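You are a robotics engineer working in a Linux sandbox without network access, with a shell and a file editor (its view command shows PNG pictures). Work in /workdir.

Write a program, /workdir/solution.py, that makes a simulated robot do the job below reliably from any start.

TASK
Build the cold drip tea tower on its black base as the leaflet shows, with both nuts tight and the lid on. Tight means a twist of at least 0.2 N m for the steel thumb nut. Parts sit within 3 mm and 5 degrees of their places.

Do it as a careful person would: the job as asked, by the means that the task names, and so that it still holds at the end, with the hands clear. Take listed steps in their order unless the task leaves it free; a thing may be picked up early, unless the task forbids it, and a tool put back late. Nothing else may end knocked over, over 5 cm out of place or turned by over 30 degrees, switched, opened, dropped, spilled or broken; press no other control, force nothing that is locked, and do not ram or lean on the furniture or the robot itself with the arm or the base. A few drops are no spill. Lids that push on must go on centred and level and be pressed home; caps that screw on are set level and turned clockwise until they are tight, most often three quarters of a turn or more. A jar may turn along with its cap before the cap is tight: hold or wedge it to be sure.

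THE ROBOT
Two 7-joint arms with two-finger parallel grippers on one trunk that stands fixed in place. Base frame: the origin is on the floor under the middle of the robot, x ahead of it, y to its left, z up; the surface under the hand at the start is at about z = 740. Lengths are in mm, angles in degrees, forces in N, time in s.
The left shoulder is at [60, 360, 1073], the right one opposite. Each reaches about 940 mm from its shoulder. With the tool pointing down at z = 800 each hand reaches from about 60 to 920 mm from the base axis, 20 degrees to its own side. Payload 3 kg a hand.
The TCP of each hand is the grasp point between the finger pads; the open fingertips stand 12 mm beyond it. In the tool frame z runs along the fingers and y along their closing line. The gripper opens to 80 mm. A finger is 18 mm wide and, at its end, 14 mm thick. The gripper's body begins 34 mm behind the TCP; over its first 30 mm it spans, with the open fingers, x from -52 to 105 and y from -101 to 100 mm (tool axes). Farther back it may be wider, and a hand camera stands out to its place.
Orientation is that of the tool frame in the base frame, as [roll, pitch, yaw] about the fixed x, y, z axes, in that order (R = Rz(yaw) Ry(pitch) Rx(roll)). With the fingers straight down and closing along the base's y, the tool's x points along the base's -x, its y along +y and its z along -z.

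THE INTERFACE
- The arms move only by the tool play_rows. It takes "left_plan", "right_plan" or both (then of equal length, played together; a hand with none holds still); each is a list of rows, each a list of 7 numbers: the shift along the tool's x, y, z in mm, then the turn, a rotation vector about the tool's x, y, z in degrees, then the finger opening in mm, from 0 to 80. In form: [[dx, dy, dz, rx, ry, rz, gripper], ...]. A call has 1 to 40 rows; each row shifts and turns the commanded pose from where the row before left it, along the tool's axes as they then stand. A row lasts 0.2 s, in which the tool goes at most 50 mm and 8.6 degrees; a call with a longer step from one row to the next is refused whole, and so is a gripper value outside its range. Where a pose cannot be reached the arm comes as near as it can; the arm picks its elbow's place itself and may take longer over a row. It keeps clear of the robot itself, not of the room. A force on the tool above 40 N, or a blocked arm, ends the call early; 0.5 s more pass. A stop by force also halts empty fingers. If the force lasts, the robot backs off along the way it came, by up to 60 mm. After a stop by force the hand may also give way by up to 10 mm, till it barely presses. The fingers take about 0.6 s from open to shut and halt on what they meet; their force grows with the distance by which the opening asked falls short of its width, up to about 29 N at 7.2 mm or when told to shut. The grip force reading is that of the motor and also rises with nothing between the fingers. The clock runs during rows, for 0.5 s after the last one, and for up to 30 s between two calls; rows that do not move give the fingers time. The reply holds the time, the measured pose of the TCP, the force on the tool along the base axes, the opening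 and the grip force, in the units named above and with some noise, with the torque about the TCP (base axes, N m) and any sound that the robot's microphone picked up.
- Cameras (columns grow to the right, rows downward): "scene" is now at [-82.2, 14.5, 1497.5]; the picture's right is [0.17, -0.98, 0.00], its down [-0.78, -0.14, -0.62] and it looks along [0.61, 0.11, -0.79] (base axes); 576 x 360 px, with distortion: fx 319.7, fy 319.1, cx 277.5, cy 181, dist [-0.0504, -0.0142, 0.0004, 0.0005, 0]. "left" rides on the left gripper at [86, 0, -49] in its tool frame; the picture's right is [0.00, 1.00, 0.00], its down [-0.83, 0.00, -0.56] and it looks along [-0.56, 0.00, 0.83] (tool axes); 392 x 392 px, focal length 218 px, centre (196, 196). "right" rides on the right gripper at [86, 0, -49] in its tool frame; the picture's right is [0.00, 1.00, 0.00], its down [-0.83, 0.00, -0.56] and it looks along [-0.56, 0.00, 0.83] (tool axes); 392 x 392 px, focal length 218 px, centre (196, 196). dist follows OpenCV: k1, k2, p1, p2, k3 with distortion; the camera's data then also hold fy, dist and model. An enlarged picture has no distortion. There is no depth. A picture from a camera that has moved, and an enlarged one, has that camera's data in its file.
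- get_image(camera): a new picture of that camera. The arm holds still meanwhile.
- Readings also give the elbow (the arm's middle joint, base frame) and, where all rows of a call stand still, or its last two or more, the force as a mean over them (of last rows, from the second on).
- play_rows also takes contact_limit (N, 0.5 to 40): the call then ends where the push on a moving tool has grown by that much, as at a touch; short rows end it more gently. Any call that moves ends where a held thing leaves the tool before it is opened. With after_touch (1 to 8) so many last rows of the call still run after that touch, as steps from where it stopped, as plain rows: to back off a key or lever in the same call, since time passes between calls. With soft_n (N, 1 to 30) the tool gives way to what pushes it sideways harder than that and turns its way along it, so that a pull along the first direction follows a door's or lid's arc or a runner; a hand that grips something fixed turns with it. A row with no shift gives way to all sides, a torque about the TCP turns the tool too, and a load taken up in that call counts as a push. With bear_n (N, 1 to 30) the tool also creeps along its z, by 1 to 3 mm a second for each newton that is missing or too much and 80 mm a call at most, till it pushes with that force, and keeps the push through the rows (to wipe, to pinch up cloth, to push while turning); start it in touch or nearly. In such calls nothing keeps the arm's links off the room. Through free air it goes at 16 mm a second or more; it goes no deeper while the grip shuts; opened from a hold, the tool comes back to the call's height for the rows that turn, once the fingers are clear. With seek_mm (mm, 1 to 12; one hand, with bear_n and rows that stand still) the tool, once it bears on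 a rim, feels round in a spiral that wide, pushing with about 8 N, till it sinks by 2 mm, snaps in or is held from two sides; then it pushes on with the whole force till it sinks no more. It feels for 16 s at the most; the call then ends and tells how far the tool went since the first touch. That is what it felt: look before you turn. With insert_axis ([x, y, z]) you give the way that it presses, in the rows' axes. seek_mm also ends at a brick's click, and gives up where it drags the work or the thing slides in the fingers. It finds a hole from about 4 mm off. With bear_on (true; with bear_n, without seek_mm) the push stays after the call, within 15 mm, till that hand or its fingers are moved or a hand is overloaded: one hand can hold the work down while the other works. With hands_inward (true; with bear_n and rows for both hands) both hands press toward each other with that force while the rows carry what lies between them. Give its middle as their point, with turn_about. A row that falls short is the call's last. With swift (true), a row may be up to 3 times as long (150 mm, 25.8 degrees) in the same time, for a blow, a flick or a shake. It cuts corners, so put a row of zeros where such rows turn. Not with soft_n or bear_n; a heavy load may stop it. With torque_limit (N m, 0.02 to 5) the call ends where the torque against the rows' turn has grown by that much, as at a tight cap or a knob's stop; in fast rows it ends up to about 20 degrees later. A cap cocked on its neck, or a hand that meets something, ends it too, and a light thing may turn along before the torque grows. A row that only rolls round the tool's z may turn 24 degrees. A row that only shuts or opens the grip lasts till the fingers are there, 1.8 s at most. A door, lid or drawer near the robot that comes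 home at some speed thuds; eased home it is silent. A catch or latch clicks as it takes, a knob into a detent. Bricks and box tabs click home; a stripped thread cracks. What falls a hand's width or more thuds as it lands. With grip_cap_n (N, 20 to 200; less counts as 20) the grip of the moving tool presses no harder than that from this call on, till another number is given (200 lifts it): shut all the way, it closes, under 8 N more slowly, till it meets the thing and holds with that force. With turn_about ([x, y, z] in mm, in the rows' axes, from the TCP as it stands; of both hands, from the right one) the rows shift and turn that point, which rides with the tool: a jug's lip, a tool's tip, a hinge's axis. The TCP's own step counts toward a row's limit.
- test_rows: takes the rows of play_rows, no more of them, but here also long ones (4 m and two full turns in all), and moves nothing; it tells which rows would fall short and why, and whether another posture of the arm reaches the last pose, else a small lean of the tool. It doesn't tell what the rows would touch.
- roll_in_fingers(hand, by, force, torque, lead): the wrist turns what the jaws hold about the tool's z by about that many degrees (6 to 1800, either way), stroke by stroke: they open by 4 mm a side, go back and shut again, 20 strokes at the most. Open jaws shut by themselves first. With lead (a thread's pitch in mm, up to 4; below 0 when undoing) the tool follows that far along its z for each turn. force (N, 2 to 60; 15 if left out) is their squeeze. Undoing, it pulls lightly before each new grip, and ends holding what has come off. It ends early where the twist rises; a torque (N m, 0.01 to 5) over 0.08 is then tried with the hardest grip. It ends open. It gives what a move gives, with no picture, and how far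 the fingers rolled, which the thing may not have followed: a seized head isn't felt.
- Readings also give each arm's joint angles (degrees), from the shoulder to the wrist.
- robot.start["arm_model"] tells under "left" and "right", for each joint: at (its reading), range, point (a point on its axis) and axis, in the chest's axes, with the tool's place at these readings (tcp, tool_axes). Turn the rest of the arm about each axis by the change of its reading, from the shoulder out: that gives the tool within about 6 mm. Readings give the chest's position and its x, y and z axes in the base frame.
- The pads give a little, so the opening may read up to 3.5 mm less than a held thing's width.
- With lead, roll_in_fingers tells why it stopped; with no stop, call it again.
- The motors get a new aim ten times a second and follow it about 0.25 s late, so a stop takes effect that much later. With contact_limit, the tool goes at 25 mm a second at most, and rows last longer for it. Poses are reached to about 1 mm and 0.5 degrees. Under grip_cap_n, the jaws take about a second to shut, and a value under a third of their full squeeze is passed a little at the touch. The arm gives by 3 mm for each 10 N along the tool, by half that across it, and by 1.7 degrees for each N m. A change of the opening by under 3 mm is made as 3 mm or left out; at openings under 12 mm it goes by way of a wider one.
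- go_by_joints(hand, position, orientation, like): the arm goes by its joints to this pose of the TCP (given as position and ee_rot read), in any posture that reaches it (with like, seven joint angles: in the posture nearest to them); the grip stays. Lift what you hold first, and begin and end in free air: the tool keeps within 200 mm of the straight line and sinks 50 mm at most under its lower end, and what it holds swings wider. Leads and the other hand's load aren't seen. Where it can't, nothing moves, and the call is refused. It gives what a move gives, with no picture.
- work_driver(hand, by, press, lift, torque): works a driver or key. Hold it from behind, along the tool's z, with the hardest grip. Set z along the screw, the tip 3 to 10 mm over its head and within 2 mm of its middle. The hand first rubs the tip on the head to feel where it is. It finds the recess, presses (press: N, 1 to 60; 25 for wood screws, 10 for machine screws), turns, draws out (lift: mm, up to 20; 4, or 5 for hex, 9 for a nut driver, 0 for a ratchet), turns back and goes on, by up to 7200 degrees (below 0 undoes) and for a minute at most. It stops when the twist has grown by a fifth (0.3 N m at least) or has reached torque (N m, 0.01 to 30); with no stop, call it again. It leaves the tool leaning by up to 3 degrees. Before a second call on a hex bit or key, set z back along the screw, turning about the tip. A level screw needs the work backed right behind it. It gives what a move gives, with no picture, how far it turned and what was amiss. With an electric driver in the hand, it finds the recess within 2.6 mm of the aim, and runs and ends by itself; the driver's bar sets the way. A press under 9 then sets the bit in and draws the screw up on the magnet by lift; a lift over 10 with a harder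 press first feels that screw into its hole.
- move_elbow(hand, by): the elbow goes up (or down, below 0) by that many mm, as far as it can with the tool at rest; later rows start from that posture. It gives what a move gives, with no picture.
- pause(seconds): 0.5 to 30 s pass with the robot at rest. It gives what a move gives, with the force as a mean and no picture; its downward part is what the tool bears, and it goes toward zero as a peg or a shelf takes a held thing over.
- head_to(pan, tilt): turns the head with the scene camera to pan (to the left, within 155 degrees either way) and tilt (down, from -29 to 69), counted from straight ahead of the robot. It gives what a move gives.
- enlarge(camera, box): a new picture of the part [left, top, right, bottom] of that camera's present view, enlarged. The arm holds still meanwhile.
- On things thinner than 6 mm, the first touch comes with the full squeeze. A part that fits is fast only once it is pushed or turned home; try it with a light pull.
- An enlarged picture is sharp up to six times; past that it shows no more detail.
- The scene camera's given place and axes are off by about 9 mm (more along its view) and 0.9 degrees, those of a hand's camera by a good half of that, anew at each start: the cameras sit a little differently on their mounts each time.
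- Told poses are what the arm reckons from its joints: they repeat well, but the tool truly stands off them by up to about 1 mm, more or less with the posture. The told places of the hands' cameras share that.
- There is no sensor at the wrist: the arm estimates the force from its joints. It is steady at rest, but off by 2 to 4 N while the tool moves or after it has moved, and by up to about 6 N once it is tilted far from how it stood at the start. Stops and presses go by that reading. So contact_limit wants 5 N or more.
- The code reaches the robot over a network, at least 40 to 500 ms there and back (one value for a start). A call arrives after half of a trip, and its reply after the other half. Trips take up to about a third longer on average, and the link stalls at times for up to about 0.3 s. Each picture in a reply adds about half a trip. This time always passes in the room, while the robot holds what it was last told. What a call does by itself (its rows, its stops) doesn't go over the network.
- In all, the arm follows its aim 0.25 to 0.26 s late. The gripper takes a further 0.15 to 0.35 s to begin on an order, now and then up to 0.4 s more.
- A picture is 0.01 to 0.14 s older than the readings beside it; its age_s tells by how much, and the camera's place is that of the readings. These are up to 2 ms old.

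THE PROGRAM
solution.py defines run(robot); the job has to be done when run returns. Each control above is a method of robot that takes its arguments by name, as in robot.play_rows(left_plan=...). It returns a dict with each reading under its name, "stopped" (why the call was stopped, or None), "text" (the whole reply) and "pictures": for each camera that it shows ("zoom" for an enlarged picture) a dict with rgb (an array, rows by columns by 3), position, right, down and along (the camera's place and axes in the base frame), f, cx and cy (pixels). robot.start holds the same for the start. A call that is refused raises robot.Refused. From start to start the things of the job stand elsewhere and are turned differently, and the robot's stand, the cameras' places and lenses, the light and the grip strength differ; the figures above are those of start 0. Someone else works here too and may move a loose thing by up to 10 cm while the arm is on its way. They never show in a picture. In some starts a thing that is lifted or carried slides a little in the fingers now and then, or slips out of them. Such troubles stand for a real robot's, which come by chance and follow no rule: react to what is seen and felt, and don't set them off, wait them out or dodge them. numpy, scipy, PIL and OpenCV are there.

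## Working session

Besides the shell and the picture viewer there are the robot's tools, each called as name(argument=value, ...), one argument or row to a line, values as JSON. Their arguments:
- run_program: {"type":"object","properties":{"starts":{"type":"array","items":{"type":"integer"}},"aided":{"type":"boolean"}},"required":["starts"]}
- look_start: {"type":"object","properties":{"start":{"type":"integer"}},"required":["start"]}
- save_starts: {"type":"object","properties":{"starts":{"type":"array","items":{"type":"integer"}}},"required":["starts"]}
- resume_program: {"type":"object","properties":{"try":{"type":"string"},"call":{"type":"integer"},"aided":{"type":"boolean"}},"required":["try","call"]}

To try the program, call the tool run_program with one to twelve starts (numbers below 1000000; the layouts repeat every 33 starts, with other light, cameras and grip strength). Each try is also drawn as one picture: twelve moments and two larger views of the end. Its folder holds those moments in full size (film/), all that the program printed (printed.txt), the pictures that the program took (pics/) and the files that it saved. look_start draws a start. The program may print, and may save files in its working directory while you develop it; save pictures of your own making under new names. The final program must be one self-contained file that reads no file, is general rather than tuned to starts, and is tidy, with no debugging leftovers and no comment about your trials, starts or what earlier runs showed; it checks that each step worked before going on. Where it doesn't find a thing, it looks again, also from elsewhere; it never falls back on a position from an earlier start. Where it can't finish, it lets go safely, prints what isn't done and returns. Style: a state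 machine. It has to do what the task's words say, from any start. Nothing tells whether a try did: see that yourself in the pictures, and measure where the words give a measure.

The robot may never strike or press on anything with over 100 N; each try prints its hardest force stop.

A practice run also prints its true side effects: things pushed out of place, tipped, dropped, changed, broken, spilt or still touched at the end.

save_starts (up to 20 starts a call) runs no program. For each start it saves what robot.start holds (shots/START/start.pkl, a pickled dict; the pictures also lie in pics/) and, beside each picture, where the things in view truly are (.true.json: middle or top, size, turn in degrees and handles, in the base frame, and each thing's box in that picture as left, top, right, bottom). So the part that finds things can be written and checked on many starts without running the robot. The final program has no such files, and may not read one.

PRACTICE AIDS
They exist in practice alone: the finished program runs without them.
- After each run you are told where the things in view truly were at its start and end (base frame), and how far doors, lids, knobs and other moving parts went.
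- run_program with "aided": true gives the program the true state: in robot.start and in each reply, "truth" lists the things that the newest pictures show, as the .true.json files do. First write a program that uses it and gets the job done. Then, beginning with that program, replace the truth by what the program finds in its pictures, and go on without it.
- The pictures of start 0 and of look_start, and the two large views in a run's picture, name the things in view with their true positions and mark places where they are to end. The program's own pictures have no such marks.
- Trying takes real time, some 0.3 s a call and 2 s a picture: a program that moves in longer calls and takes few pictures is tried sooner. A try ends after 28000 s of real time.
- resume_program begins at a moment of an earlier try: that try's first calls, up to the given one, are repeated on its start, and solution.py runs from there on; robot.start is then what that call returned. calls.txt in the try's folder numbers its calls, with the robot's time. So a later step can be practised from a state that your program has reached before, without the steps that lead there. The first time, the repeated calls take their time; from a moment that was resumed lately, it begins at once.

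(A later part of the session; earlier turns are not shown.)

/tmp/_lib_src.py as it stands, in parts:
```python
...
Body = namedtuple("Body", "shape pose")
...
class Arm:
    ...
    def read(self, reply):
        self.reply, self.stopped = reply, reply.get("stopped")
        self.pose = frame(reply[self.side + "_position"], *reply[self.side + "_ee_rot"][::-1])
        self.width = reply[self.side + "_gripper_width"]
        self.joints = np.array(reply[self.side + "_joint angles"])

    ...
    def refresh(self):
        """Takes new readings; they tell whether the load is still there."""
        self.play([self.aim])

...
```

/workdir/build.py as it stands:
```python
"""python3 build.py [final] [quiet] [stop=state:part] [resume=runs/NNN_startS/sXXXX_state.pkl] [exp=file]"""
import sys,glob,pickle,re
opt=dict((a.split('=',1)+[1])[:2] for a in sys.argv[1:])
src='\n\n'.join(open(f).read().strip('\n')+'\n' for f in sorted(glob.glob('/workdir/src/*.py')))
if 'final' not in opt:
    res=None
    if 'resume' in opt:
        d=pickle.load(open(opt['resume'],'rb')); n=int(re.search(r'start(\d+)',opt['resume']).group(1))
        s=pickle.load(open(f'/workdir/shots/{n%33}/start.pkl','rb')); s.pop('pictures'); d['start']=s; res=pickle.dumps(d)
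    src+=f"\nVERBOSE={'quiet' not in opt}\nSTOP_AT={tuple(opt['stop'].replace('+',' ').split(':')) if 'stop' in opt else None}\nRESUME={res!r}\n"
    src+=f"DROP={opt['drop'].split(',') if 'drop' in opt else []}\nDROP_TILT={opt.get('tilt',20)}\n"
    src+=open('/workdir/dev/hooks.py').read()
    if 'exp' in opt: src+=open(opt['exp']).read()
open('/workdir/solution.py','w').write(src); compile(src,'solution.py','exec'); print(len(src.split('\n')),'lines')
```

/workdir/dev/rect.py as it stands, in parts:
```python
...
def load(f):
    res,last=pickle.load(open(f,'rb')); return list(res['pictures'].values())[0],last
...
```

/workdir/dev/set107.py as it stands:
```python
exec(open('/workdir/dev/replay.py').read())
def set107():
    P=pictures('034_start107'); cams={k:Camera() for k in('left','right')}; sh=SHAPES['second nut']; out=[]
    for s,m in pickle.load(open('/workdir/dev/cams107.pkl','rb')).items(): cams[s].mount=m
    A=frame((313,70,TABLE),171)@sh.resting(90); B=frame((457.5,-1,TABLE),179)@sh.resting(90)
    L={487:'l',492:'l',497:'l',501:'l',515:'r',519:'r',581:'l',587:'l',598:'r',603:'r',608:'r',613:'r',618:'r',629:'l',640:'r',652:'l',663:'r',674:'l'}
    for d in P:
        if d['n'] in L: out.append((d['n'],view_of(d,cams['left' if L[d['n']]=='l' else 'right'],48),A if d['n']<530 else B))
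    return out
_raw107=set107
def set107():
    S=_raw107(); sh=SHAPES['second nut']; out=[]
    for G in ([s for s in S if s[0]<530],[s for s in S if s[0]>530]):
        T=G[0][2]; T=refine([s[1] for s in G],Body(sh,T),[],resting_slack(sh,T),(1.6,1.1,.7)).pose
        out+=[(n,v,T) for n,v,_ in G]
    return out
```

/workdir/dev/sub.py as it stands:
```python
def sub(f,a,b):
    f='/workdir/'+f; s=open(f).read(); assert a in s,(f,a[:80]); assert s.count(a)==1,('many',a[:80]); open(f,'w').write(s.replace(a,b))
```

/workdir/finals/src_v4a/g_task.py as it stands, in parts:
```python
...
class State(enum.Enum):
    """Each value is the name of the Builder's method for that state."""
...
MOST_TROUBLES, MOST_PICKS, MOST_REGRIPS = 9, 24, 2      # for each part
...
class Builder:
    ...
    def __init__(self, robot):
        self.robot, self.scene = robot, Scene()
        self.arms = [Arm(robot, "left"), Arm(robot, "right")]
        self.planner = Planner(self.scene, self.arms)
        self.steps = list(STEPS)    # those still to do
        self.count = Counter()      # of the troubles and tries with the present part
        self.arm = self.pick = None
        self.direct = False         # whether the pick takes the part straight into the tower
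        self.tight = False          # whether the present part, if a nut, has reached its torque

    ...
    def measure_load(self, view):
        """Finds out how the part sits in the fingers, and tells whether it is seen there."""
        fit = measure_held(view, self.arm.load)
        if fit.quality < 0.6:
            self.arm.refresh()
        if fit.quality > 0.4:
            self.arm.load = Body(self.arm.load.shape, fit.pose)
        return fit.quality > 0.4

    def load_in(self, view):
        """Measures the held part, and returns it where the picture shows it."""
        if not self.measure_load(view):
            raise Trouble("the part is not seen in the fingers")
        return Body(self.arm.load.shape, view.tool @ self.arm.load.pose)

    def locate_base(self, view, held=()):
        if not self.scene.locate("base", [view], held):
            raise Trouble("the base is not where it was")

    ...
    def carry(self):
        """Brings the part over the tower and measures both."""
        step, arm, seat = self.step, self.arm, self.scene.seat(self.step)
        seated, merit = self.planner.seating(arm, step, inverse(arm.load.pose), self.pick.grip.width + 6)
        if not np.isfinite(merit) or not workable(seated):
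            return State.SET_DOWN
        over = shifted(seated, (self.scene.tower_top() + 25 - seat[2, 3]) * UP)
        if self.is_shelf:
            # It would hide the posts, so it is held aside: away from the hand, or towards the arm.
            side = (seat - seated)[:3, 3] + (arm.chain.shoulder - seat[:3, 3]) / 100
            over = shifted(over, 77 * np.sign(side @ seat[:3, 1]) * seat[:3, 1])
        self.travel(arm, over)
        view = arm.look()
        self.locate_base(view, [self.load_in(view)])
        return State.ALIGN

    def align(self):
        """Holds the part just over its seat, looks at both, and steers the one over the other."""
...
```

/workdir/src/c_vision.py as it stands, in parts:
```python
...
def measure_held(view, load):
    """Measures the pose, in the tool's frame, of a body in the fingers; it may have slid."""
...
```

```bash
cd /workdir && export OMP_NUM_THREADS=1 && cat dev/sub.py && python3 - <<'EOF'
exec(open('/workdir/dev/sub.py').read())
sub('src/g_task.py','''        """Finds out how the part sits in the fingers, and tells whether it is seen there."""
        fit = measure_held(view, self.arm.load)
        if fit.quality < 0.6:
            self.arm.refresh()
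        if fit.quality > 0.4:
            self.arm.load = Body(self.arm.load.shape, fit.pose)
        return fit.quality > 0.4
''','''        """Finds out how the part sits in the fingers, and tells whether it is seen there."""
        fit = measure_held(view, self.arm.load)
        self.match = fit.quality
        if fit.quality < 0.6:
            self.arm.refresh()
        if fit.quality > 0.4:
            self.arm.load = Body(self.arm.load.shape, fit.pose)
        return fit.quality > 0.4
''')
sub('src/g_task.py','''        self.tight = False          # whether''','''        self.match = 1.0            # how well the held part's outline matched at the last look
        self.tight = False          # whether''')
sub('src/g_task.py','''        self.locate_base(view, [self.load_in(view)])
        return State.ALIGN
''','''        self.locate_base(view, [self.load_in(view)])
        askew = self.is_shelf and self.match < 0.7
        return State.SET_DOWN if askew and self.count["picks"] < MOST_PICKS / 4 else State.ALIGN
''')
EOF
grep -v -e go_by_joints -e ' rows' runs/040_start144/log.txt | sed -n '/c27[0-9]\]/,/c36[0-9]\]/p' | cut -c1-260 | head -70; ls runs/040_start144/*.pkl | grep '/s0' | head -60; cat dev/t72.py
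```

```text
def sub(f,a,b):
    f='/workdir/'+f; s=open(f).read(); assert a in s,(f,a[:80]); assert s.count(a)==1,('many',a[:80]); open(f,'w').write(s.replace(a,b))
[ 552.9 c273]   accept confirm pale shelf True q [1.] col 0.97 [793.85 143.45 739.15] yaw 8.89 lean 0.01 moved [ 0.12 -0.12  0.43] 
[ 552.9 c274] STATE grasp pale shelf cpu 49 pics 69
[ 558.5 c276]   lower free 
[ 558.5 c277]   accept confirm pale shelf True q [0.99] col 0.94 [793.58 143.48 739.26] yaw 8.88 lean 0.03 moved [-0.28  0.03  0.1 ] 
[ 558.5 c277]   steer err [ 0.17 -0.02 -0.04] [ 0.12 -0.12  0.28]
[ 563.0 c278]   lower free 
[ 563.0 c279]   accept confirm pale shelf True q [0.91] col 0.88 [793.45 143.72 739.63] yaw 8.88 lean 0.04 moved [-0.12  0.24  0.37] 
[ 564.8 c280]   steer err [-0.36 -0.38  0.03] [ 0.12 -0.13  0.18]
[ 567.7 c282] STATE lift pale shelf cpu 49 pics 71
[ 570.1 c283] STATE carry pale shelf cpu 49 pics 71
[ 574.7 c285] PRINT carry, pale shelf: the part has left the fingers
[ 574.7 c285] STATE recover pale shelf cpu 50 pics 71
[ 578.8 c288] STATE survey pale shelf cpu 50 pics 71
[ 628.9 c328]   accept confirm base True q [0.75] col 0.42 [561.93  13.68 740.  ] yaw 124.80 lean 0.00 moved [ 0.29 -0.13 -0.  ] 
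[ 628.9 c328]   accept confirm first nut True q [0.67] col 0.75 [426.79  -4.33 740.08] yaw -0.85 lean 0.00 moved [-3.12 -1.34  0.48] 
[ 628.9 c328]   accept find pale shelf True q [0.48 0.46 0.46 0.28] col 0.95 [458.08 -72.12 739.31] yaw 149.00 lean 0.00 moved  
[ 628.9 c328]   leaflet [746.11 326.14 740.79] yaw -1.82 lean 0.02 
[ 628.9 c328] STATE choose pale shelf cpu 67 pics 87
[ 628.9 c328]   choose pale shelf left direct w 58 tilt 0 gap 6 ease 45 [458.08 -72.12 754.31] part lean 0
[ 628.9 c328] STATE approach pale shelf cpu 67 pics 87
[ 655.4 c332]   accept inspect pale shelf True q [0.71 0.7 ] col 0.97 [457.46 -71.94 738.75] yaw 149.13 lean 0.00 moved [-0.62  0.18 -0.56] 
[ 655.4 c333]   accept confirm first nut True q [0.51] col 0.42 [425.45  -4.26 739.61] yaw 9.37 lean 0.00 moved [-4.46 -1.28  0.02] 
[ 655.4 c333]   accept confirm blue glass True q [0.66] col 0.90 [410.47 177.31 738.4 ] yaw 0.00 lean 0.01 moved [-0.38  2.1  -0.44] 
[ 655.4 c333] STATE grasp pale shelf cpu 67 pics 89
[ 668.8 c336]   lower free 
[ 668.8 c337]   accept inspect pale shelf True q [0.52 0.51] col 0.90 [457.19 -71.65 739.55] yaw 149.28 lean 0.01 moved [-0.26  0.29  0.8 ] 
[ 668.8 c337]   steer err [0.3  0.35 1.15] [-0.17  0.11  0.18]
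[ 673.4 c338]   lower free 
[ 673.4 c339]   accept confirm pale shelf True q [0.45] col 0.72 [462.56 -62.16 739.62] yaw 149.14 lean 0.01 moved [5.36 9.49 0.07] 
[ 678.3 c340] STATE choose pale shelf cpu 68 pics 91
[ 678.3 c340]   choose pale shelf left direct w 16 tilt 0 gap 16 ease 58 [451.73 -80.29 754.12] part lean 0
[ 678.3 c340] STATE approach pale shelf cpu 68 pics 91
[ 685.6 c343]   accept inspect pale shelf True q [0.73 0.28] col 0.97 [458.22 -72.27 738.72] yaw 149.23 lean 0.01 moved [ -4.34 -10.11  -0.9 ] 
[ 685.6 c344]   accept confirm first nut True q [0.83] col 0.99 [427.78  -4.   739.66] yaw -0.40 lean 0.00 moved [-2.13 -1.02  0.06] 
[ 685.6 c344] STATE choose pale shelf cpu 69 pics 93
[ 685.6 c344]   choose pale shelf left direct w 58 tilt 0 gap 6 ease 46 [458.22 -72.27 753.72] part lean 0
[ 685.6 c344] STATE approach pale shelf cpu 69 pics 93
[ 694.4 c347]   accept inspect pale shelf True q [0.72 0.72] col 0.97 [456.88 -71.98 738.23] yaw 149.17 lean 0.00 moved [-1.33  0.29 -0.49] 
[ 694.4 c348]   accept confirm first nut True q [0.49] col 0.50 [426.61  -3.26 739.61] yaw 3.95 lean 0.00 moved [-3.29 -0.27  0.02] 
[ 694.4 c348]   accept confirm blue glass True q [0.65] col 0.89 [409.6  177.37 738.43] yaw 0.00 lean 0.01 moved [-1.24  2.17 -0.41] 
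[ 694.4 c348] STATE grasp pale shelf cpu 70 pics 95
[ 707.9 c351]   lower free 
[ 707.9 c352]   accept inspect pale shelf True q [0.52 0.5 ] col 0.89 [457.44 -71.93 739.3 ] yaw 149.27 lean 0.01 moved [0.56 0.05 1.07] 
[ 709.9 c353]   steer err [-0.16 -0.33  0.8 ] [-0.08  0.06  0.07]
[ 713.5 c354]   lower free 
[ 713.5 c355]   accept confirm pale shelf True q [0.4] col 0.70 [462.48 -62.35 739.39] yaw 149.06 lean 0.01 moved [5.04 9.58 0.09] 
[ 718.3 c356] STATE choose pale shelf cpu 70 pics 97
[ 718.3 c356]   choose pale shelf left direct w 16 tilt 0 gap 16 ease 58 [451.63 -80.46 753.89] part lean 0
[ 718.3 c356] STATE approach pale shelf cpu 70 pics 97
[ 727.6 c361]   accept inspect pale shelf True q [0.71 0.27] col 0.97 [457.95 -72.2  738.76] yaw 149.24 lean 0.00 moved [-4.53 -9.85 -0.64] 
runs/040_start144/s0053_survey.pkl
runs/040_start144/s0067_choose.pkl
runs/040_start144/s0077_grasp.pkl
runs/040_start144/s0085_carry.pkl
runs/040_start144/s0094_insert.pkl
runs/040_start144/s0099_release.pkl
runs/040_start144/s0102_check.pkl
runs/040_start144/s0104_choose.pkl
runs/040_start144/s0115_grasp.pkl
runs/040_start144/s0127_set_down.pkl
runs/040_start144/s0137_choose.pkl
runs/040_start144/s0143_grasp.pkl
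runs/040_start144/s0151_carry.pkl
runs/040_start144/s0158_insert.pkl
runs/040_start144/s0163_release.pkl
runs/040_start144/s0166_check.pkl
runs/040_start144/s0168_choose.pkl
runs/040_start144/s0180_grasp.pkl
runs/040_start144/s0189_set_down.pkl
runs/040_start144/s0200_choose.pkl
runs/040_start144/s0211_grasp.pkl
runs/040_start144/s0221_carry.pkl
runs/040_start144/s0228_insert.pkl
runs/040_start144/s0230_release.pkl
runs/040_start144/s0233_check.pkl
runs/040_start144/s0235_choose.pkl
runs/040_start144/s0240_grasp.pkl
runs/040_start144/s0249_carry.pkl
runs/040_start144/s0259_insert.pkl
runs/040_start144/s0264_release.pkl
runs/040_start144/s0267_check.pkl
runs/040_start144/s0269_choose.pkl
runs/040_start144/s0274_grasp.pkl
runs/040_start144/s0283_carry.pkl
runs/040_start144/s0285_recover.pkl
runs/040_start144/s0288_survey.pkl
runs/040_start144/s0328_choose.pkl
runs/040_start144/s0333_grasp.pkl
runs/040_start144/s0340_choose.pkl
runs/040_start144/s0344_choose.pkl
runs/040_start144/s0348_grasp.pkl
runs/040_start144/s0356_choose.pkl
runs/040_start144/s0362_choose.pkl
runs/040_start144/s0366_grasp.pkl
runs/040_start144/s0373_choose.pkl
runs/040_start144/s0377_choose.pkl
runs/040_start144/s0381_grasp.pkl
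runs/040_start144/s0390_carry.pkl
runs/040_start144/s0401_insert.pkl
runs/040_start144/s0412_insert.pkl
runs/040_start144/s0420_insert.pkl
runs/040_start144/s0429_insert.pkl
runs/040_start144/s0437_insert.pkl
runs/040_start144/s0445_insert.pkl
runs/040_start144/s0454_insert.pkl
runs/040_start144/s0465_insert.pkl
runs/040_start144/s0470_recover.pkl
runs/040_start144/s0472_carry.pkl
runs/040_start144/s0481_insert.pkl
runs/040_start144/s0490_insert.pkl
"tilted shelf"
exec(open('/workdir/dev/lib.py').read())
ims=[]
for f in sys.argv[1:]:
    d=load(f); sc=Scene(); sc.places,sc.built=dict(d.get('before',d['places'])),d['built']; name=d.get('name','pale shelf')
    t=time.time()
    if 'survey' in f:
        del sc.places[name]; sc.table=None; sc.find_table(d['views']); sc.disturbed=True; r=sc.find(name,d['views'],fallen=True)
    else: r=sc.inspect(name,d['views'])
    p=sc.places[name]; q=refine(d['views'],sc.body(name),sc.bodies(name),resting_slack(SHAPES[name],p)).quality
    print(f,r,p[:3,3],Rotation.from_matrix(p[:3,:3]).as_euler('xyz',degrees=True),'low',round(lowest(p,SHAPES[name].corners),1),'q',round(q,2),round(time.time()-t,1))
    ims.append(overlay(clearest(d['views'],sc.body(name),sc.bodies(name),1)[0],[sc.body(name)],sc.bodies(name)))
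sheet(ims,'/workdir/v/a.png',3,520)
```

```bash
cd /workdir && export OMP_NUM_THREADS=1 && python3 build.py resume=runs/040_start144/s0288_survey.pkl "stop=choose:second+nut" && awk 'length>110' src/*.py; cat runs/040_start144/calls.txt | sed -n '286,292p' | cut -c1-200
```

```text
2505 lines
286 575.7 s play_rows
287 577.2 s play_rows
288 578.8 s play_rows
289 580.5 s go_by_joints
290 582.5 s go_by_joints
291 584.7 s go_by_joints
292 585.8 s go_by_joints
```

resume_program(
  try="040_start144",
  call=288,
)

```text
start 144: the program ran to its end; ended at 1207 s after 152 calls; force stops 0; side effects: none; picture: runs/041_start144/film.png
truly, at the start (base frame, mm): tea tower base middle [562.0, 14.0, 852.0], turned 125.0 degrees; amber tea flask middle [800.0, -165.0, 773.0], turned -91.0 degrees; green leaf glass middle [815.0, -73.0, 778.0], turned 85.0 degrees; blue water glass middle [411.0, 175.0, 786.0], turned 75.0 degrees; dark lower shelf middle [713.0, 2.0, 747.0], turned 89.0 degrees; pale upper shelf middle [794.0, 143.0, 747.0], turned 9.0 degrees; leaf sieve middle [648.0, 169.0, 769.0], turned -129.0 degrees; wooden tower lid middle [698.0, -173.0, 756.0], turned 160.0 degrees; steel thumb nut middle [601.0, -169.0, 748.0], turned -61.0 degrees; steel thumb nut middle [430.0, -3.0, 748.0], turned 103.0 degrees; tea tower leaflet middle [745.0, 326.0, 873.0], turned -2.0 degrees
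truly, at the end (base frame, mm): tea tower base middle [562.0, 13.0, 852.0], turned 124.0 degrees; amber tea flask middle [563.0, 13.0, 797.0], turned 31.0 degrees; green leaf glass middle [563.0, 13.0, 874.0], turned -170.0 degrees; blue water glass middle [411.0, 175.0, 786.0], turned 75.0 degrees; dark lower shelf middle [563.0, 13.0, 851.0], turned -56.0 degrees; pale upper shelf middle [562.0, 13.0, 943.0], turned -56.0 degrees; leaf sieve middle [563.0, 14.0, 892.0], turned 105.0 degrees; wooden tower lid middle [698.0, -173.0, 756.0], turned 160.0 degrees; steel thumb nut middle [601.0, -169.0, 748.0], turned -61.0 degrees; steel thumb nut middle [598.0, -40.0, 958.0], turned -152.0 degrees; tea tower leaflet middle [745.0, 326.0, 873.0], turned -2.0 degrees
calls 152 pics 44 t 1206 cpu 50
```

```bash
cd /workdir && grep -v -e go_by_joints -e ' rows' runs/041_start144/log.txt | cut -c1-230 | head -90
```

```text
[   0.0 c0] STATE survey pale shelf cpu 1 pics 0
[   0.0 c0]   route left 4 top 1220
[ 585.7 c4]   route right 3 top 1230
[ 589.2 c10]   route right 3 top 1230
[ 594.5 c12]   route left 3 top 1230
[ 598.2 c18]   route left 3 top 1230
[ 603.6 c20]   route right 4 top 1220
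[ 610.6 c28]   route right 4 top 1220
[ 621.1 c32]   route left 4 top 1220
[ 628.1 c40]   accept confirm base True q [0.74] col 0.42 [561.92  13.57 740.  ] yaw 124.80 lean 0.00 moved [ 0.29 -0.24  0.  ] 
[ 628.1 c40]   accept confirm first nut True q [0.64] col 0.76 [426.85  -4.23 740.06] yaw -1.96 lean 0.00 moved [-3.06 -1.25  0.46] 
[ 628.1 c40]   accept find pale shelf True q [0.91 0.91 0.91 0.5 ] col 0.97 [459.4  -70.34 746.74] yaw 149.27 lean 14.93 moved  
[ 628.1 c40]   leaflet [746.11 326.14 740.79] yaw -1.82 lean 0.02 
[ 628.1 c40] STATE choose pale shelf cpu 30 pics 16
[ 628.1 c40]   choose pale shelf left RELAY w 69 tilt 15 gap 33 ease 53 [416.3  -49.66 762.67] part lean 15
[ 628.1 c40] STATE approach pale shelf cpu 32 pics 16
[ 660.9 c41]   route left 3 top 1121
[ 665.3 c44]   accept inspect pale shelf True q [0.97 0.96 0.52] col 0.97 [458.88 -70.24 746.45] yaw 149.24 lean 14.82 moved [-0.53  0.09 -0.28] 
[ 665.3 c45]   accept confirm first nut True q [0.92] col 0.99 [426.46  -4.66 739.6 ] yaw -0.80 lean 0.00 moved [-3.45 -1.68  0.  ] 
[ 665.3 c45] STATE grasp pale shelf cpu 34 pics 18
[ 680.0 c48]   lower free 
[ 680.0 c49]   accept inspect pale shelf True q [0.93 0.92 0.47] col 0.94 [458.74 -70.21 746.88] yaw 149.14 lean 14.91 moved [-0.14  0.03  0.42] 
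[ 683.6 c50]   steer err [ 0.2   0.2  -0.25] [-0.01 -0.04 -0.31]
[ 687.4 c51]   lower free 
[ 687.4 c52]   accept confirm pale shelf True q [0.91] col 0.90 [458.83 -70.36 747.33] yaw 148.76 lean 14.91 moved [ 0.09 -0.15  0.45] 
[ 687.4 c52]   steer err [0.25 0.38 0.2 ] [-0.01 -0.04 -0.69]
[ 691.0 c54] STATE lift pale shelf cpu 37 pics 20
[ 695.4 c55] STATE set_down pale shelf cpu 37 pics 20
[ 695.4 c56]   held pale shelf q 0.91 foot [-0.28 48.99 16.36] moved [-0.23  1.38  0.12] turn [-0.3   0.04  0.04] 
[ 695.4 c56]   route left 3 top 1017
[ 700.0 c59]   held pale shelf q 0.88 foot [ 0.32 49.02 16.23] moved [ 0.6   0.03 -0.13] turn [-0.12 -0.47 -0.15] 
[ 709.7 c61]   lower TOUCH 
[ 715.9 c64] STATE choose pale shelf cpu 38 pics 22
[ 715.9 c64]   choose pale shelf left direct w 58 tilt 0 gap 47 ease 58 [ 420. -140.  755.] part lean 0
[ 715.9 c64] STATE approach pale shelf cpu 38 pics 22
[ 717.1 c65]   route left 3 top 857
[ 721.3 c68]   accept inspect pale shelf True q [1. 1.] col 0.88 [ 420.85 -139.96  739.65] yaw -30.18 lean 0.00 moved [ 0.85  0.04 -0.35] 
[ 721.3 c69] STATE grasp pale shelf cpu 39 pics 24
[ 727.6 c71]   lower free 
[ 727.6 c72]   accept inspect pale shelf True q [1. 1.] col 0.85 [ 420.82 -139.78  739.45] yaw -30.21 lean 0.01 moved [-0.03  0.18 -0.2 ] 
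[ 727.6 c72]   steer err [-0.28  0.02  0.65] [ 0.13  0.03 -0.11]
[ 732.1 c73]   lower free 
[ 732.1 c74]   accept confirm pale shelf True q [0.92] col 0.79 [ 420.57 -139.75  739.88] yaw -30.16 lean 0.02 moved [-0.25  0.03  0.43] 
[ 732.1 c74]   steer err [-0.24  0.15  0.78] [ 0.13  0.02 -0.06]
[ 735.2 c76] STATE lift pale shelf cpu 39 pics 26
[ 737.6 c77] STATE carry pale shelf cpu 39 pics 26
[ 737.6 c77]   route left 3 top 1003
[ 741.0 c80]   held pale shelf q 0.98 foot [ 0.22  0.07 14.21] moved [-0.08  0.07 -0.01] turn [-0.15  0.03  0.09] 
[ 741.0 c80]   accept confirm base True q [0.73] col 0.70 [561.83  13.73 740.  ] yaw 124.80 lean 0.00 moved [-0.1   0.15  0.  ] 
[ 741.0 c80] STATE align pale shelf cpu 40 pics 27
[ 745.8 c82]   lower free foot 230.5 (entry 224.0 seat 196.0) off [ 0.27 -0.03] lean 0.3 yaw -0.2
[ 745.8 c83]   held pale shelf q 0.97 foot [ 0.23  0.06 14.2 ] moved [ 0.01 -0.   -0.01] turn [-0.04  0.01  0.01] 
[ 747.6 c84]   steer err [ 0.24 -0.22 -0.4 ] [ 0.19  0.   -0.3 ]
[ 747.6 c84] STATE insert pale shelf cpu 40 pics 28
[ 755.0 c85]   lower free foot 198.6 (entry 224.0 seat 196.0) off [-0.59  0.34] lean 0.2 yaw 0.3
[ 755.0 c85] STATE settle pale shelf cpu 40 pics 28
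[ 756.2 c86]   steer err [ 0.04  0.18 -0.2 ] [0.19 0.   0.2 ]
[ 758.9 c87]   lower TOUCH foot 195.2 (entry 224.0 seat 196.0) off [-0.04  0.3 ] lean 0.3 yaw -0.2
[ 758.9 c87] STATE release pale shelf cpu 40 pics 28
[ 764.0 c90] STATE check pale shelf cpu 40 pics 28
[ 764.0 c91]   accept confirm base True q [0.71] col 0.99 [561.93  13.51 740.  ] yaw 124.80 lean 0.00 moved [ 0.1  -0.22  0.  ] 
[ 764.0 c92]   accept find_in_tower pale shelf True q [0.97] col 0.89 [561.74  13.35 935.8 ] yaw 124.66 lean 0.01 moved [-0.09 -0.38 -0.2 ] 
[ 764.0 c92]   in tower pale shelf off place [-0.18 -0.16 -0.2 ] lean 0.0
[ 764.0 c92] STATE choose first nut cpu 40 pics 30
[ 764.0 c92]   choose first nut right direct w 25 tilt 0 gap 36 ease 42 [429.91  -2.99 755.59] part lean 0
[ 764.0 c92] STATE approach first nut cpu 41 pics 30
[ 767.0 c93]   route left 4 top 1220
[ 773.9 c97]   route right 4 top 1220
[ 781.3 c102]   accept inspect first nut True q [0.9  0.89 0.54 0.45] col 0.87 [430.64  -2.12 740.47] yaw -0.25 lean 0.00 moved [0.73 0.87 0.88] 
[ 781.3 c103] STATE grasp first nut cpu 44 pics 32
[ 797.4 c106]   lower free 
[ 797.4 c107]   accept inspect first nut True q [0.95 0.95 0.53 0.48] col 0.18 [430.    -2.62 740.31] yaw 0.18 lean 0.00 moved [-0.63 -0.5  -0.17] 
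[ 802.5 c108]   steer err [-0.1   0.28  0.41] [-0.18 -0.1   0.18]
[ 806.1 c109]   lower free 
[ 806.1 c110]   accept confirm first nut True q [0.96] col 0.26 [430.18  -2.41 740.27] yaw 0.12 lean 0.01 moved [ 0.18  0.21 -0.04] 
[ 806.1 c110]   steer err [-0.12  0.19  0.17] [-0.09 -0.05  0.18]
[ 809.6 c112] STATE lift first nut cpu 48 pics 34
[ 814.0 c113] STATE carry first nut cpu 48 pics 34
[ 814.0 c113]   route right 3 top 1011
[ 819.4 c116]   held first nut q 0.83 foot [-0.3   0.12 16.18] moved [-0.31  0.12  0.35] turn [-0.07  0.31  0.08] 
[ 819.4 c116]   accept confirm base True q [0.81] col 0.49 [561.74  13.62 740.  ] yaw 124.82 lean 0.00 moved [-0.18  0.11 -0.  ] 
[ 819.4 c116] STATE align first nut cpu 48 pics 35
[ 822.9 c118]   lower free foot 231.0 (entry 224.0 seat 210.0) off [-0.15 -0.12] lean 0.3 yaw 29.8
[ 822.9 c119]   held first nut q 0.86 foot [-0.4   0.08 16.24] moved [-0.1  -0.03  0.06] turn [-0.02 -0.06  0.24] 
[ 822.9 c119]   adjust base True [561.96  13.73 740.  ] yaw 124.83 lean 0.00 moved [0.22 0.11 0.  ] 
[ 826.1 c121]   steer err [-0.02  0.14 -0.26] [-0.02 -0.05 -0.08]
[ 826.1 c121] STATE insert first nut cpu 48 pics 36
[ 830.8 c122]   lower TOUCH foot 217.5 (entry 224.0 seat 210.0) off [-1.06  0.47] lean 0.1 yaw 30.0
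[ 830.8 c122] STATE tighten first nut cpu 48 pics 36
[ 896.4 c123]     roll_in_fingers r [598.4, -40.0, 969.8] [179.2, -0.3, 104.0] F [0.5, -0.1, -1.2] M [0.07, -0.01, -0.11] w 37.7 j [36, 19, -6, 109, 2, 52, 105]  ['fingers rolled: 1130.0', 'strokes: 7']
```

```bash
cd /workdir && export OMP_NUM_THREADS=1 && nproc && head -c 1500 dev/t53.py; echo ------; head -c 1500 dev/t54.py; echo ------; head -c 1500 dev/t56.py; echo -----; head -c 1200 dev/dry.py
```

```text
1
"survey set (dumps only) and close-up set"
exec(open('/workdir/dev/fallen_set.py').read().split("    for run,k,name,lo,hi")[0])
for i,(tag,name,V,P,built,xy) in enumerate(dumps()):
    sc=Scene(); sc.places,sc.built=P,built; sc.find_table(V); t=time.time()
    ok=sc.find(name,V,fallen=True)
    if ok:
        b=sc.body(name); mid=apply(b.pose,b.shape.middle)[:2]; print(tag,name,len(V),'found',mid.round(),'true',xy.round(),f'L{lean(b.pose):.0f} b{bearing(b.pose[:3,2]):.0f}',f'{time.time()-t:.0f}s',flush=True)
    else: print(tag,name,len(V),'NOT FOUND',xy,flush=True)
------
exec(open('/workdir/dev/set107.py').read())
sh=SHAPES['second nut']; S=set107()
for off in ((3.3,-2.4),(-1,1.7),(-6,-5)):
    t=time.time(); res=[]
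    for n,v,T in S:
        sc=Scene(); sc.places['second nut']=frame(np.r_[apply(T,sh.middle)[:2]+off,TABLE]); ok=sc.inspect('second nut',[v]); p=sc.places['second nut']
        res.append('-' if not ok else 'n' if p[:3,2]@T[:3,2]<0.97 else 'Y' if length((p-T)[:3,3])<2.5 else 'o')
    print(''.join(res),f'{(time.time()-t)/len(S):.1f}s',flush=True)
out=[]
for n,v,T in S:
    sc=Scene(); sc.places['second nut']=shifted(T,(1,-1,0)); ok=sc.confirm('second nut',[v]); out.append(round(apart(sc.places['second nut'],T)[0],1) if ok else None)
print(out)
------
"111: propped sieve close-ups"
exec(open('/workdir/dev/lib.py').read())
ims=[]
for f in sorted(glob.glob('/workdir/runs/035_start111/d*measure*')):
    d=load(f)
    if d['name']!='sieve' or d['prior'] is None or d['prior'][0,3]<700 or lean(d['prior'])<10: continue
    sc=Scene(); sc.places,sc.built=dict(d['before']),d['built']; t=time.time()
    q=[]; acc=sc.accept
    def a(name,views,fits,held=()): q.extend((round(f.quality,2),round(lean(f.pose))) for f in fits); return acc(name,views,fits,held)
    sc.accept=a
    ok=sc.inspect('sieve',d['views']); p=sc.places['sieve']
    T=[x for x in d['truth'] if 'sieve' in x['name']]
    print(f[-16:],ok,q,sc.middle('sieve').round(),f'L{lean(p):.0f} b{bearing(p[:3,2]):.0f}',T and (T[0]['centre'],T[0]['tilt']),f'{time.time()-t:.1f}s',flush=True)
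    ims.append(overlay(d['views'][0],[sc.body('sieve')]))
sheet(ims[:20],'/workdir/v/a.png',5,280)
-----
"""dry.py all | fallen N [part] : kinematic dry run, vision replaced by the truth"""
exec(open('/workdir/dev/lib.py').read())
import io,contextlib
class Refused(Exception): pass
class Fake:
    Refused=Refused
    def __init__(s,start):
        s.start=start; s.r={k:v for k,v in start.items() if k not in('pictures',)}; s.calls=0; s.notes=[]; s.swings=0
        s.pose={a:frame(start[a+'_position'],*start[a+'_ee_rot'][::-1]) for a in('left','right')}
    def reply(s,side,joints,stopped=None):
        p=s.pose[side]; s.calls+=1
        s.r[side+'_position']=p[:3,3].copy(); s.r[side+'_ee_rot']=Rotation.from_matrix(p[:3,:3]).as_euler('xyz',degrees=True)
        s.r[side+'_joint angles']=joints; s.r['stopped']=stopped
        return dict(s.r)
    def arm(s,side): return s.b.arms[side=='right']
    def play_rows(s,left_plan=None,right_plan=None,**k):
        side='left' if left_plan else 'right'; rows=left_plan or right_plan; arm=s.arm(side); ps=[]
        for r in rows:
            if length(np.array(r[:3]))>50 or length(np.array(r[3:6]))>8.6: raise Refused(str(r))
            s.pose[side]=s.pose[side]@motion(np.array(r[:6])); ps.append(s.pose[side])
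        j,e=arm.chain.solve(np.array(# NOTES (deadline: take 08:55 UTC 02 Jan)
## Measured geometry (mm, z from part foot; table z=740 in all starts)
base: plate 180x120x24; ring ro34 ri29 top z=32(31.5); posts at +-64: r9 to z104, r7 to z196, r4 to 224 (thread 210-222, tip flat r3)
dark shelf 164x58x14 centre hole r19, post holes r8; pale: centre r16, post holes r4.75; nut 12-gon R13 z4..16, collar r8, hole r4.25
blue: spigot r15 z0..~22, body r29/26 to 92; green: spigot r18 z0..~23, body r26/23 to 76; flask r28 to z46, cone to r18 at 60, neck to 66 (inner 15)
sieve disc r22 z0..4, stem r3, knob r7 z40..58 (top flat r5); lid plug r25 z0..7, disc r29.5 z7..11, knob r9 to 32 (flat r7)
Hand cam mount error up to 10mm/1deg -> self-calibrate on base (dev/ba.py prototype; residual ~0.2mm). Picture's told pose differs from tool reading*nominal mount by a
 per-hand const base-frame offset (~1mm, 0.15deg); tool reading is the truer one. enlarge: cx continuous coords (pixel centre +0.5). get_image/enlarge return no readings.
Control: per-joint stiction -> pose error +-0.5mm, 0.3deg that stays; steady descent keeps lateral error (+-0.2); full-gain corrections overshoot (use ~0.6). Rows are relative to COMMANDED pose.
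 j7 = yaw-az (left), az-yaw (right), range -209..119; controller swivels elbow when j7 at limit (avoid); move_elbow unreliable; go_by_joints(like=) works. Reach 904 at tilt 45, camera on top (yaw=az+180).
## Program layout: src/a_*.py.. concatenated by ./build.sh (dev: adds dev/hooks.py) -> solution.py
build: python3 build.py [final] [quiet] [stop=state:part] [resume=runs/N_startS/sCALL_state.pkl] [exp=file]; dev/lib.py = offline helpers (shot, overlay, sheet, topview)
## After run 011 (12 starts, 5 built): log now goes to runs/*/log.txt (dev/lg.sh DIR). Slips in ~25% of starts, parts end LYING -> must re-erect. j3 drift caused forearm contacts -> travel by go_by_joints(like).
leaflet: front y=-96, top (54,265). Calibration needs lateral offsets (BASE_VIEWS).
```

```bash
cd /workdir && export OMP_NUM_THREADS=1 && (timeout 560 python3 dev/t54.py; timeout 200 python3 dev/t56.py) 2>&1 | tail -40
```

```text
Still running in the background as job /tmp/bash_jobs.1000/91594a78a646 (pid 11357).
```

```bash
cd /workdir && cat /tmp/bash_jobs.1000/91594a78a646/stdout; ps aux --sort=-%cpu | head -5
```

```text
oYYYYYYYYYYYYYYYYY 7.5s
YYYYYYYYYYYYYYYYYY 7.7s
oYYYYYYYYYYYYYYYYY 7.6s
[8.5, 0.5, 1.2, 1.2, 0.2, 0.8, 6.3, 1.5, 0.4, 0.7, 0.6, 0.6, 5.5, 1.2, 0.3, 1.1, 0.4, 1.4]
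d062_measure.pkl True [(np.float64(0.38), 106), (np.float64(0.32), 0), (np.float64(0.29), 106), (np.float64(0.36), 106), (np.float64(0.86), 121)] [776. 103. 760.] L121 b-53 ([776.0, 103.0, 760.0], 121) 9.8s
d063_measure.pkl True [(np.float64(0.42), 106), (np.float64(0.27), 0), (np.float64(0.39), 106), (np.float64(0.41), 106), (np.float64(0.8), 122)] [777. 103. 758.] L122 b-53 ([776.0, 103.0, 760.0], 121) 9.3s
d064_measure.pkl True [(np.float64(0.56), 106), (np.float64(0.38), 0), (np.float64(0.48), 106), (np.float64(0.58), 106), (np.float64(0.9), 121)] [776. 104. 761.] L121 b-53 ([776.0, 103.0, 760.0], 121) 10.1s
d070_measure.pkl True [(np.float64(0.4), 106), (np.float64(0.18), 0), (np.float64(0.27), 106), (np.float64(0.43), 106), (np.float64(0.82), 120)] [778. 108. 762.] L120 b-58 ([778.0, 108.0, 760.0], 121) 10.1s
d072_measure.pkl False [(np.float64(0.36), 106), (np.float64(0.24), 0), (np.float64(0.35), 106), (np.float64(0.34), 106)] [781. 105. 767.] L106 b-57 ([778.0, 108.0, 760.0], 121) 9.9s
d074_measure.pkl True [(np.float64(0.34), 106), (np.float64(0.39), 106), (np.float64(0.89), 121)] [778. 108. 761.] L121 b-60 ([778.0, 108.0, 760.0], 121) 10.0s
d076_measure.pkl True [(np.float64(0.4), 106), (np.float64(0.26), 106), (np.float64(0.39), 106), (np.float64(0.83), 121)] [778. 106. 759.] L121 b-61 ([778.0, 108.0, 760.0], 121) 9.9s
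d078_measure.pkl True [(np.float64(0.18), 106), (np.float64(0.3), 0), (np.float64(0.37), 106), (np.float64(0.44), 106), (np.float64(0.9), 123)] [779. 108. 761.] L123 b-58 ([778.0, 108.0, 760.0], 121) 9.6s
d091_measure.pkl True [(np.float64(0.45), 106), (np.float64(0.31), 0), (np.float64(0.26), 106), (np.float64(0.46), 106), (np.float64(0.91), 122)] [779. 107. 760.] L122 b-58 ([778.0, 108.0, 760.0], 121) 9.9s
d093_measure.pkl True [(np.float64(0.89), 106), (np.float64(0.42), 0), (np.float64(0.34), 106), (np.float64(0.8), 106), (np.float64(0.74), 126)] [780. 105. 766.] L106 b-60 ([778.0, 108.0, 760.0], 121) 9.8s
d094_measure.pkl True [(np.float64(0.65), 106), (np.float64(0.35), 0), (np.float64(0.42), 106), (np.float64(0.64), 106)] [781. 103. 765.] L106 b-56 ([777.0, 107.0, 760.0], 121) 9.2s
d106_measure.pkl True [(np.float64(0.42), 106), (np.float64(0.29), 0), (np.float64(0.39), 106), (np.float64(0.37), 106), (np.float64(0.86), 121)] [776. 108. 760.] L121 b-55 ([776.0, 108.0, 760.0], 121) 10.5s
d108_measure.pkl True [(np.float64(0.46), 106), (np.float64(0.36), 0), (np.float64(0.33), 106), (np.float64(0.4), 106), (np.float64(0.84), 121)] [776. 108. 760.] L121 b-55 ([776.0, 108.0, 760.0], 121) 10.4s
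d110_measure.pkl True [(np.float64(0.28), 106), (np.float64(0.3), 0), (np.float64(0.34), 106), (np.float64(0.9), 121)] [776. 108. 760.] L121 b-55 ([776.0, 108.0, 760.0], 121) 9.8s
d112_measure.pkl False [(np.float64(0.39), 106), (np.float64(0.48), 106)] [801. 127. 755.] L106 b-6 ([776.0, 108.0, 760.0], 121) 10.2s
d114_measure.pkl False [(np.float64(0.32), 106), (np.float64(0.36), 0)] [812. 136. 755.] L106 b6 ([776.0, 108.0, 760.0], 121) 10.0s
d116_measure.pkl True [(np.float64(0.24), 106), (np.float64(0.45), 106)] [786.  99. 755.] L106 b-52 ([776.0, 108.0, 760.0], 121) 9.7s
d117_measure.pkl True [(np.float64(0.43), 106), (np.float64(0.32), 0), (np.float64(0.37), 106), (np.float64(0.46), 106)] [782.  99. 755.] L106 b-56 ([776.0, 108.0, 760.0], 121) 10.7s
d118_measure.pkl True [(np.float64(0.38), 106), (np.float64(0.39), 0), (np.float64(0.48), 106), (np.float64(0.41), 106), (np.float64(0.86), 121)] [777. 107. 761.] L121 b-55 ([776.0, 108.0, 760.0], 121) 9.8s
USER       PID %CPU %MEM    VSZ   RSS TTY      STAT START   TIME COMMAND
root      8320  0.5  0.0      0     0 ?        I    02:18   1:16 [kdamond.0]
root         1  0.5  0.3  67284 14452 ?        S<Ll Jan01   3:36 /process_api --firecracker-init --addr 0.0.0.0:2024 --max-ws-buffer-size 32768 --block-local-connections --log-vsock-port 5002 --control-vsock-port 5001 --listen-vsock-port 2024 --tcp-readiness-only --auth-required
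root     10330  0.0  0.0      0     0 ?        I    04:13   0:02 [kworker/1:2-virtio_vsock]
```

```bash
cd /workdir && export OMP_NUM_THREADS=1 && python3 build.py final && cp solution.py finals/v4.py && rm -rf finals/src_v4 && cp -r src finals/src_v4 && awk 'length>110' solution.py; python3 -m pyflakes solution.py 2>&1 | head; grep -n "open(\|pickle\|truth" solution.py
```

```text
2327 lines
python3.13: No module named pyflakes
```

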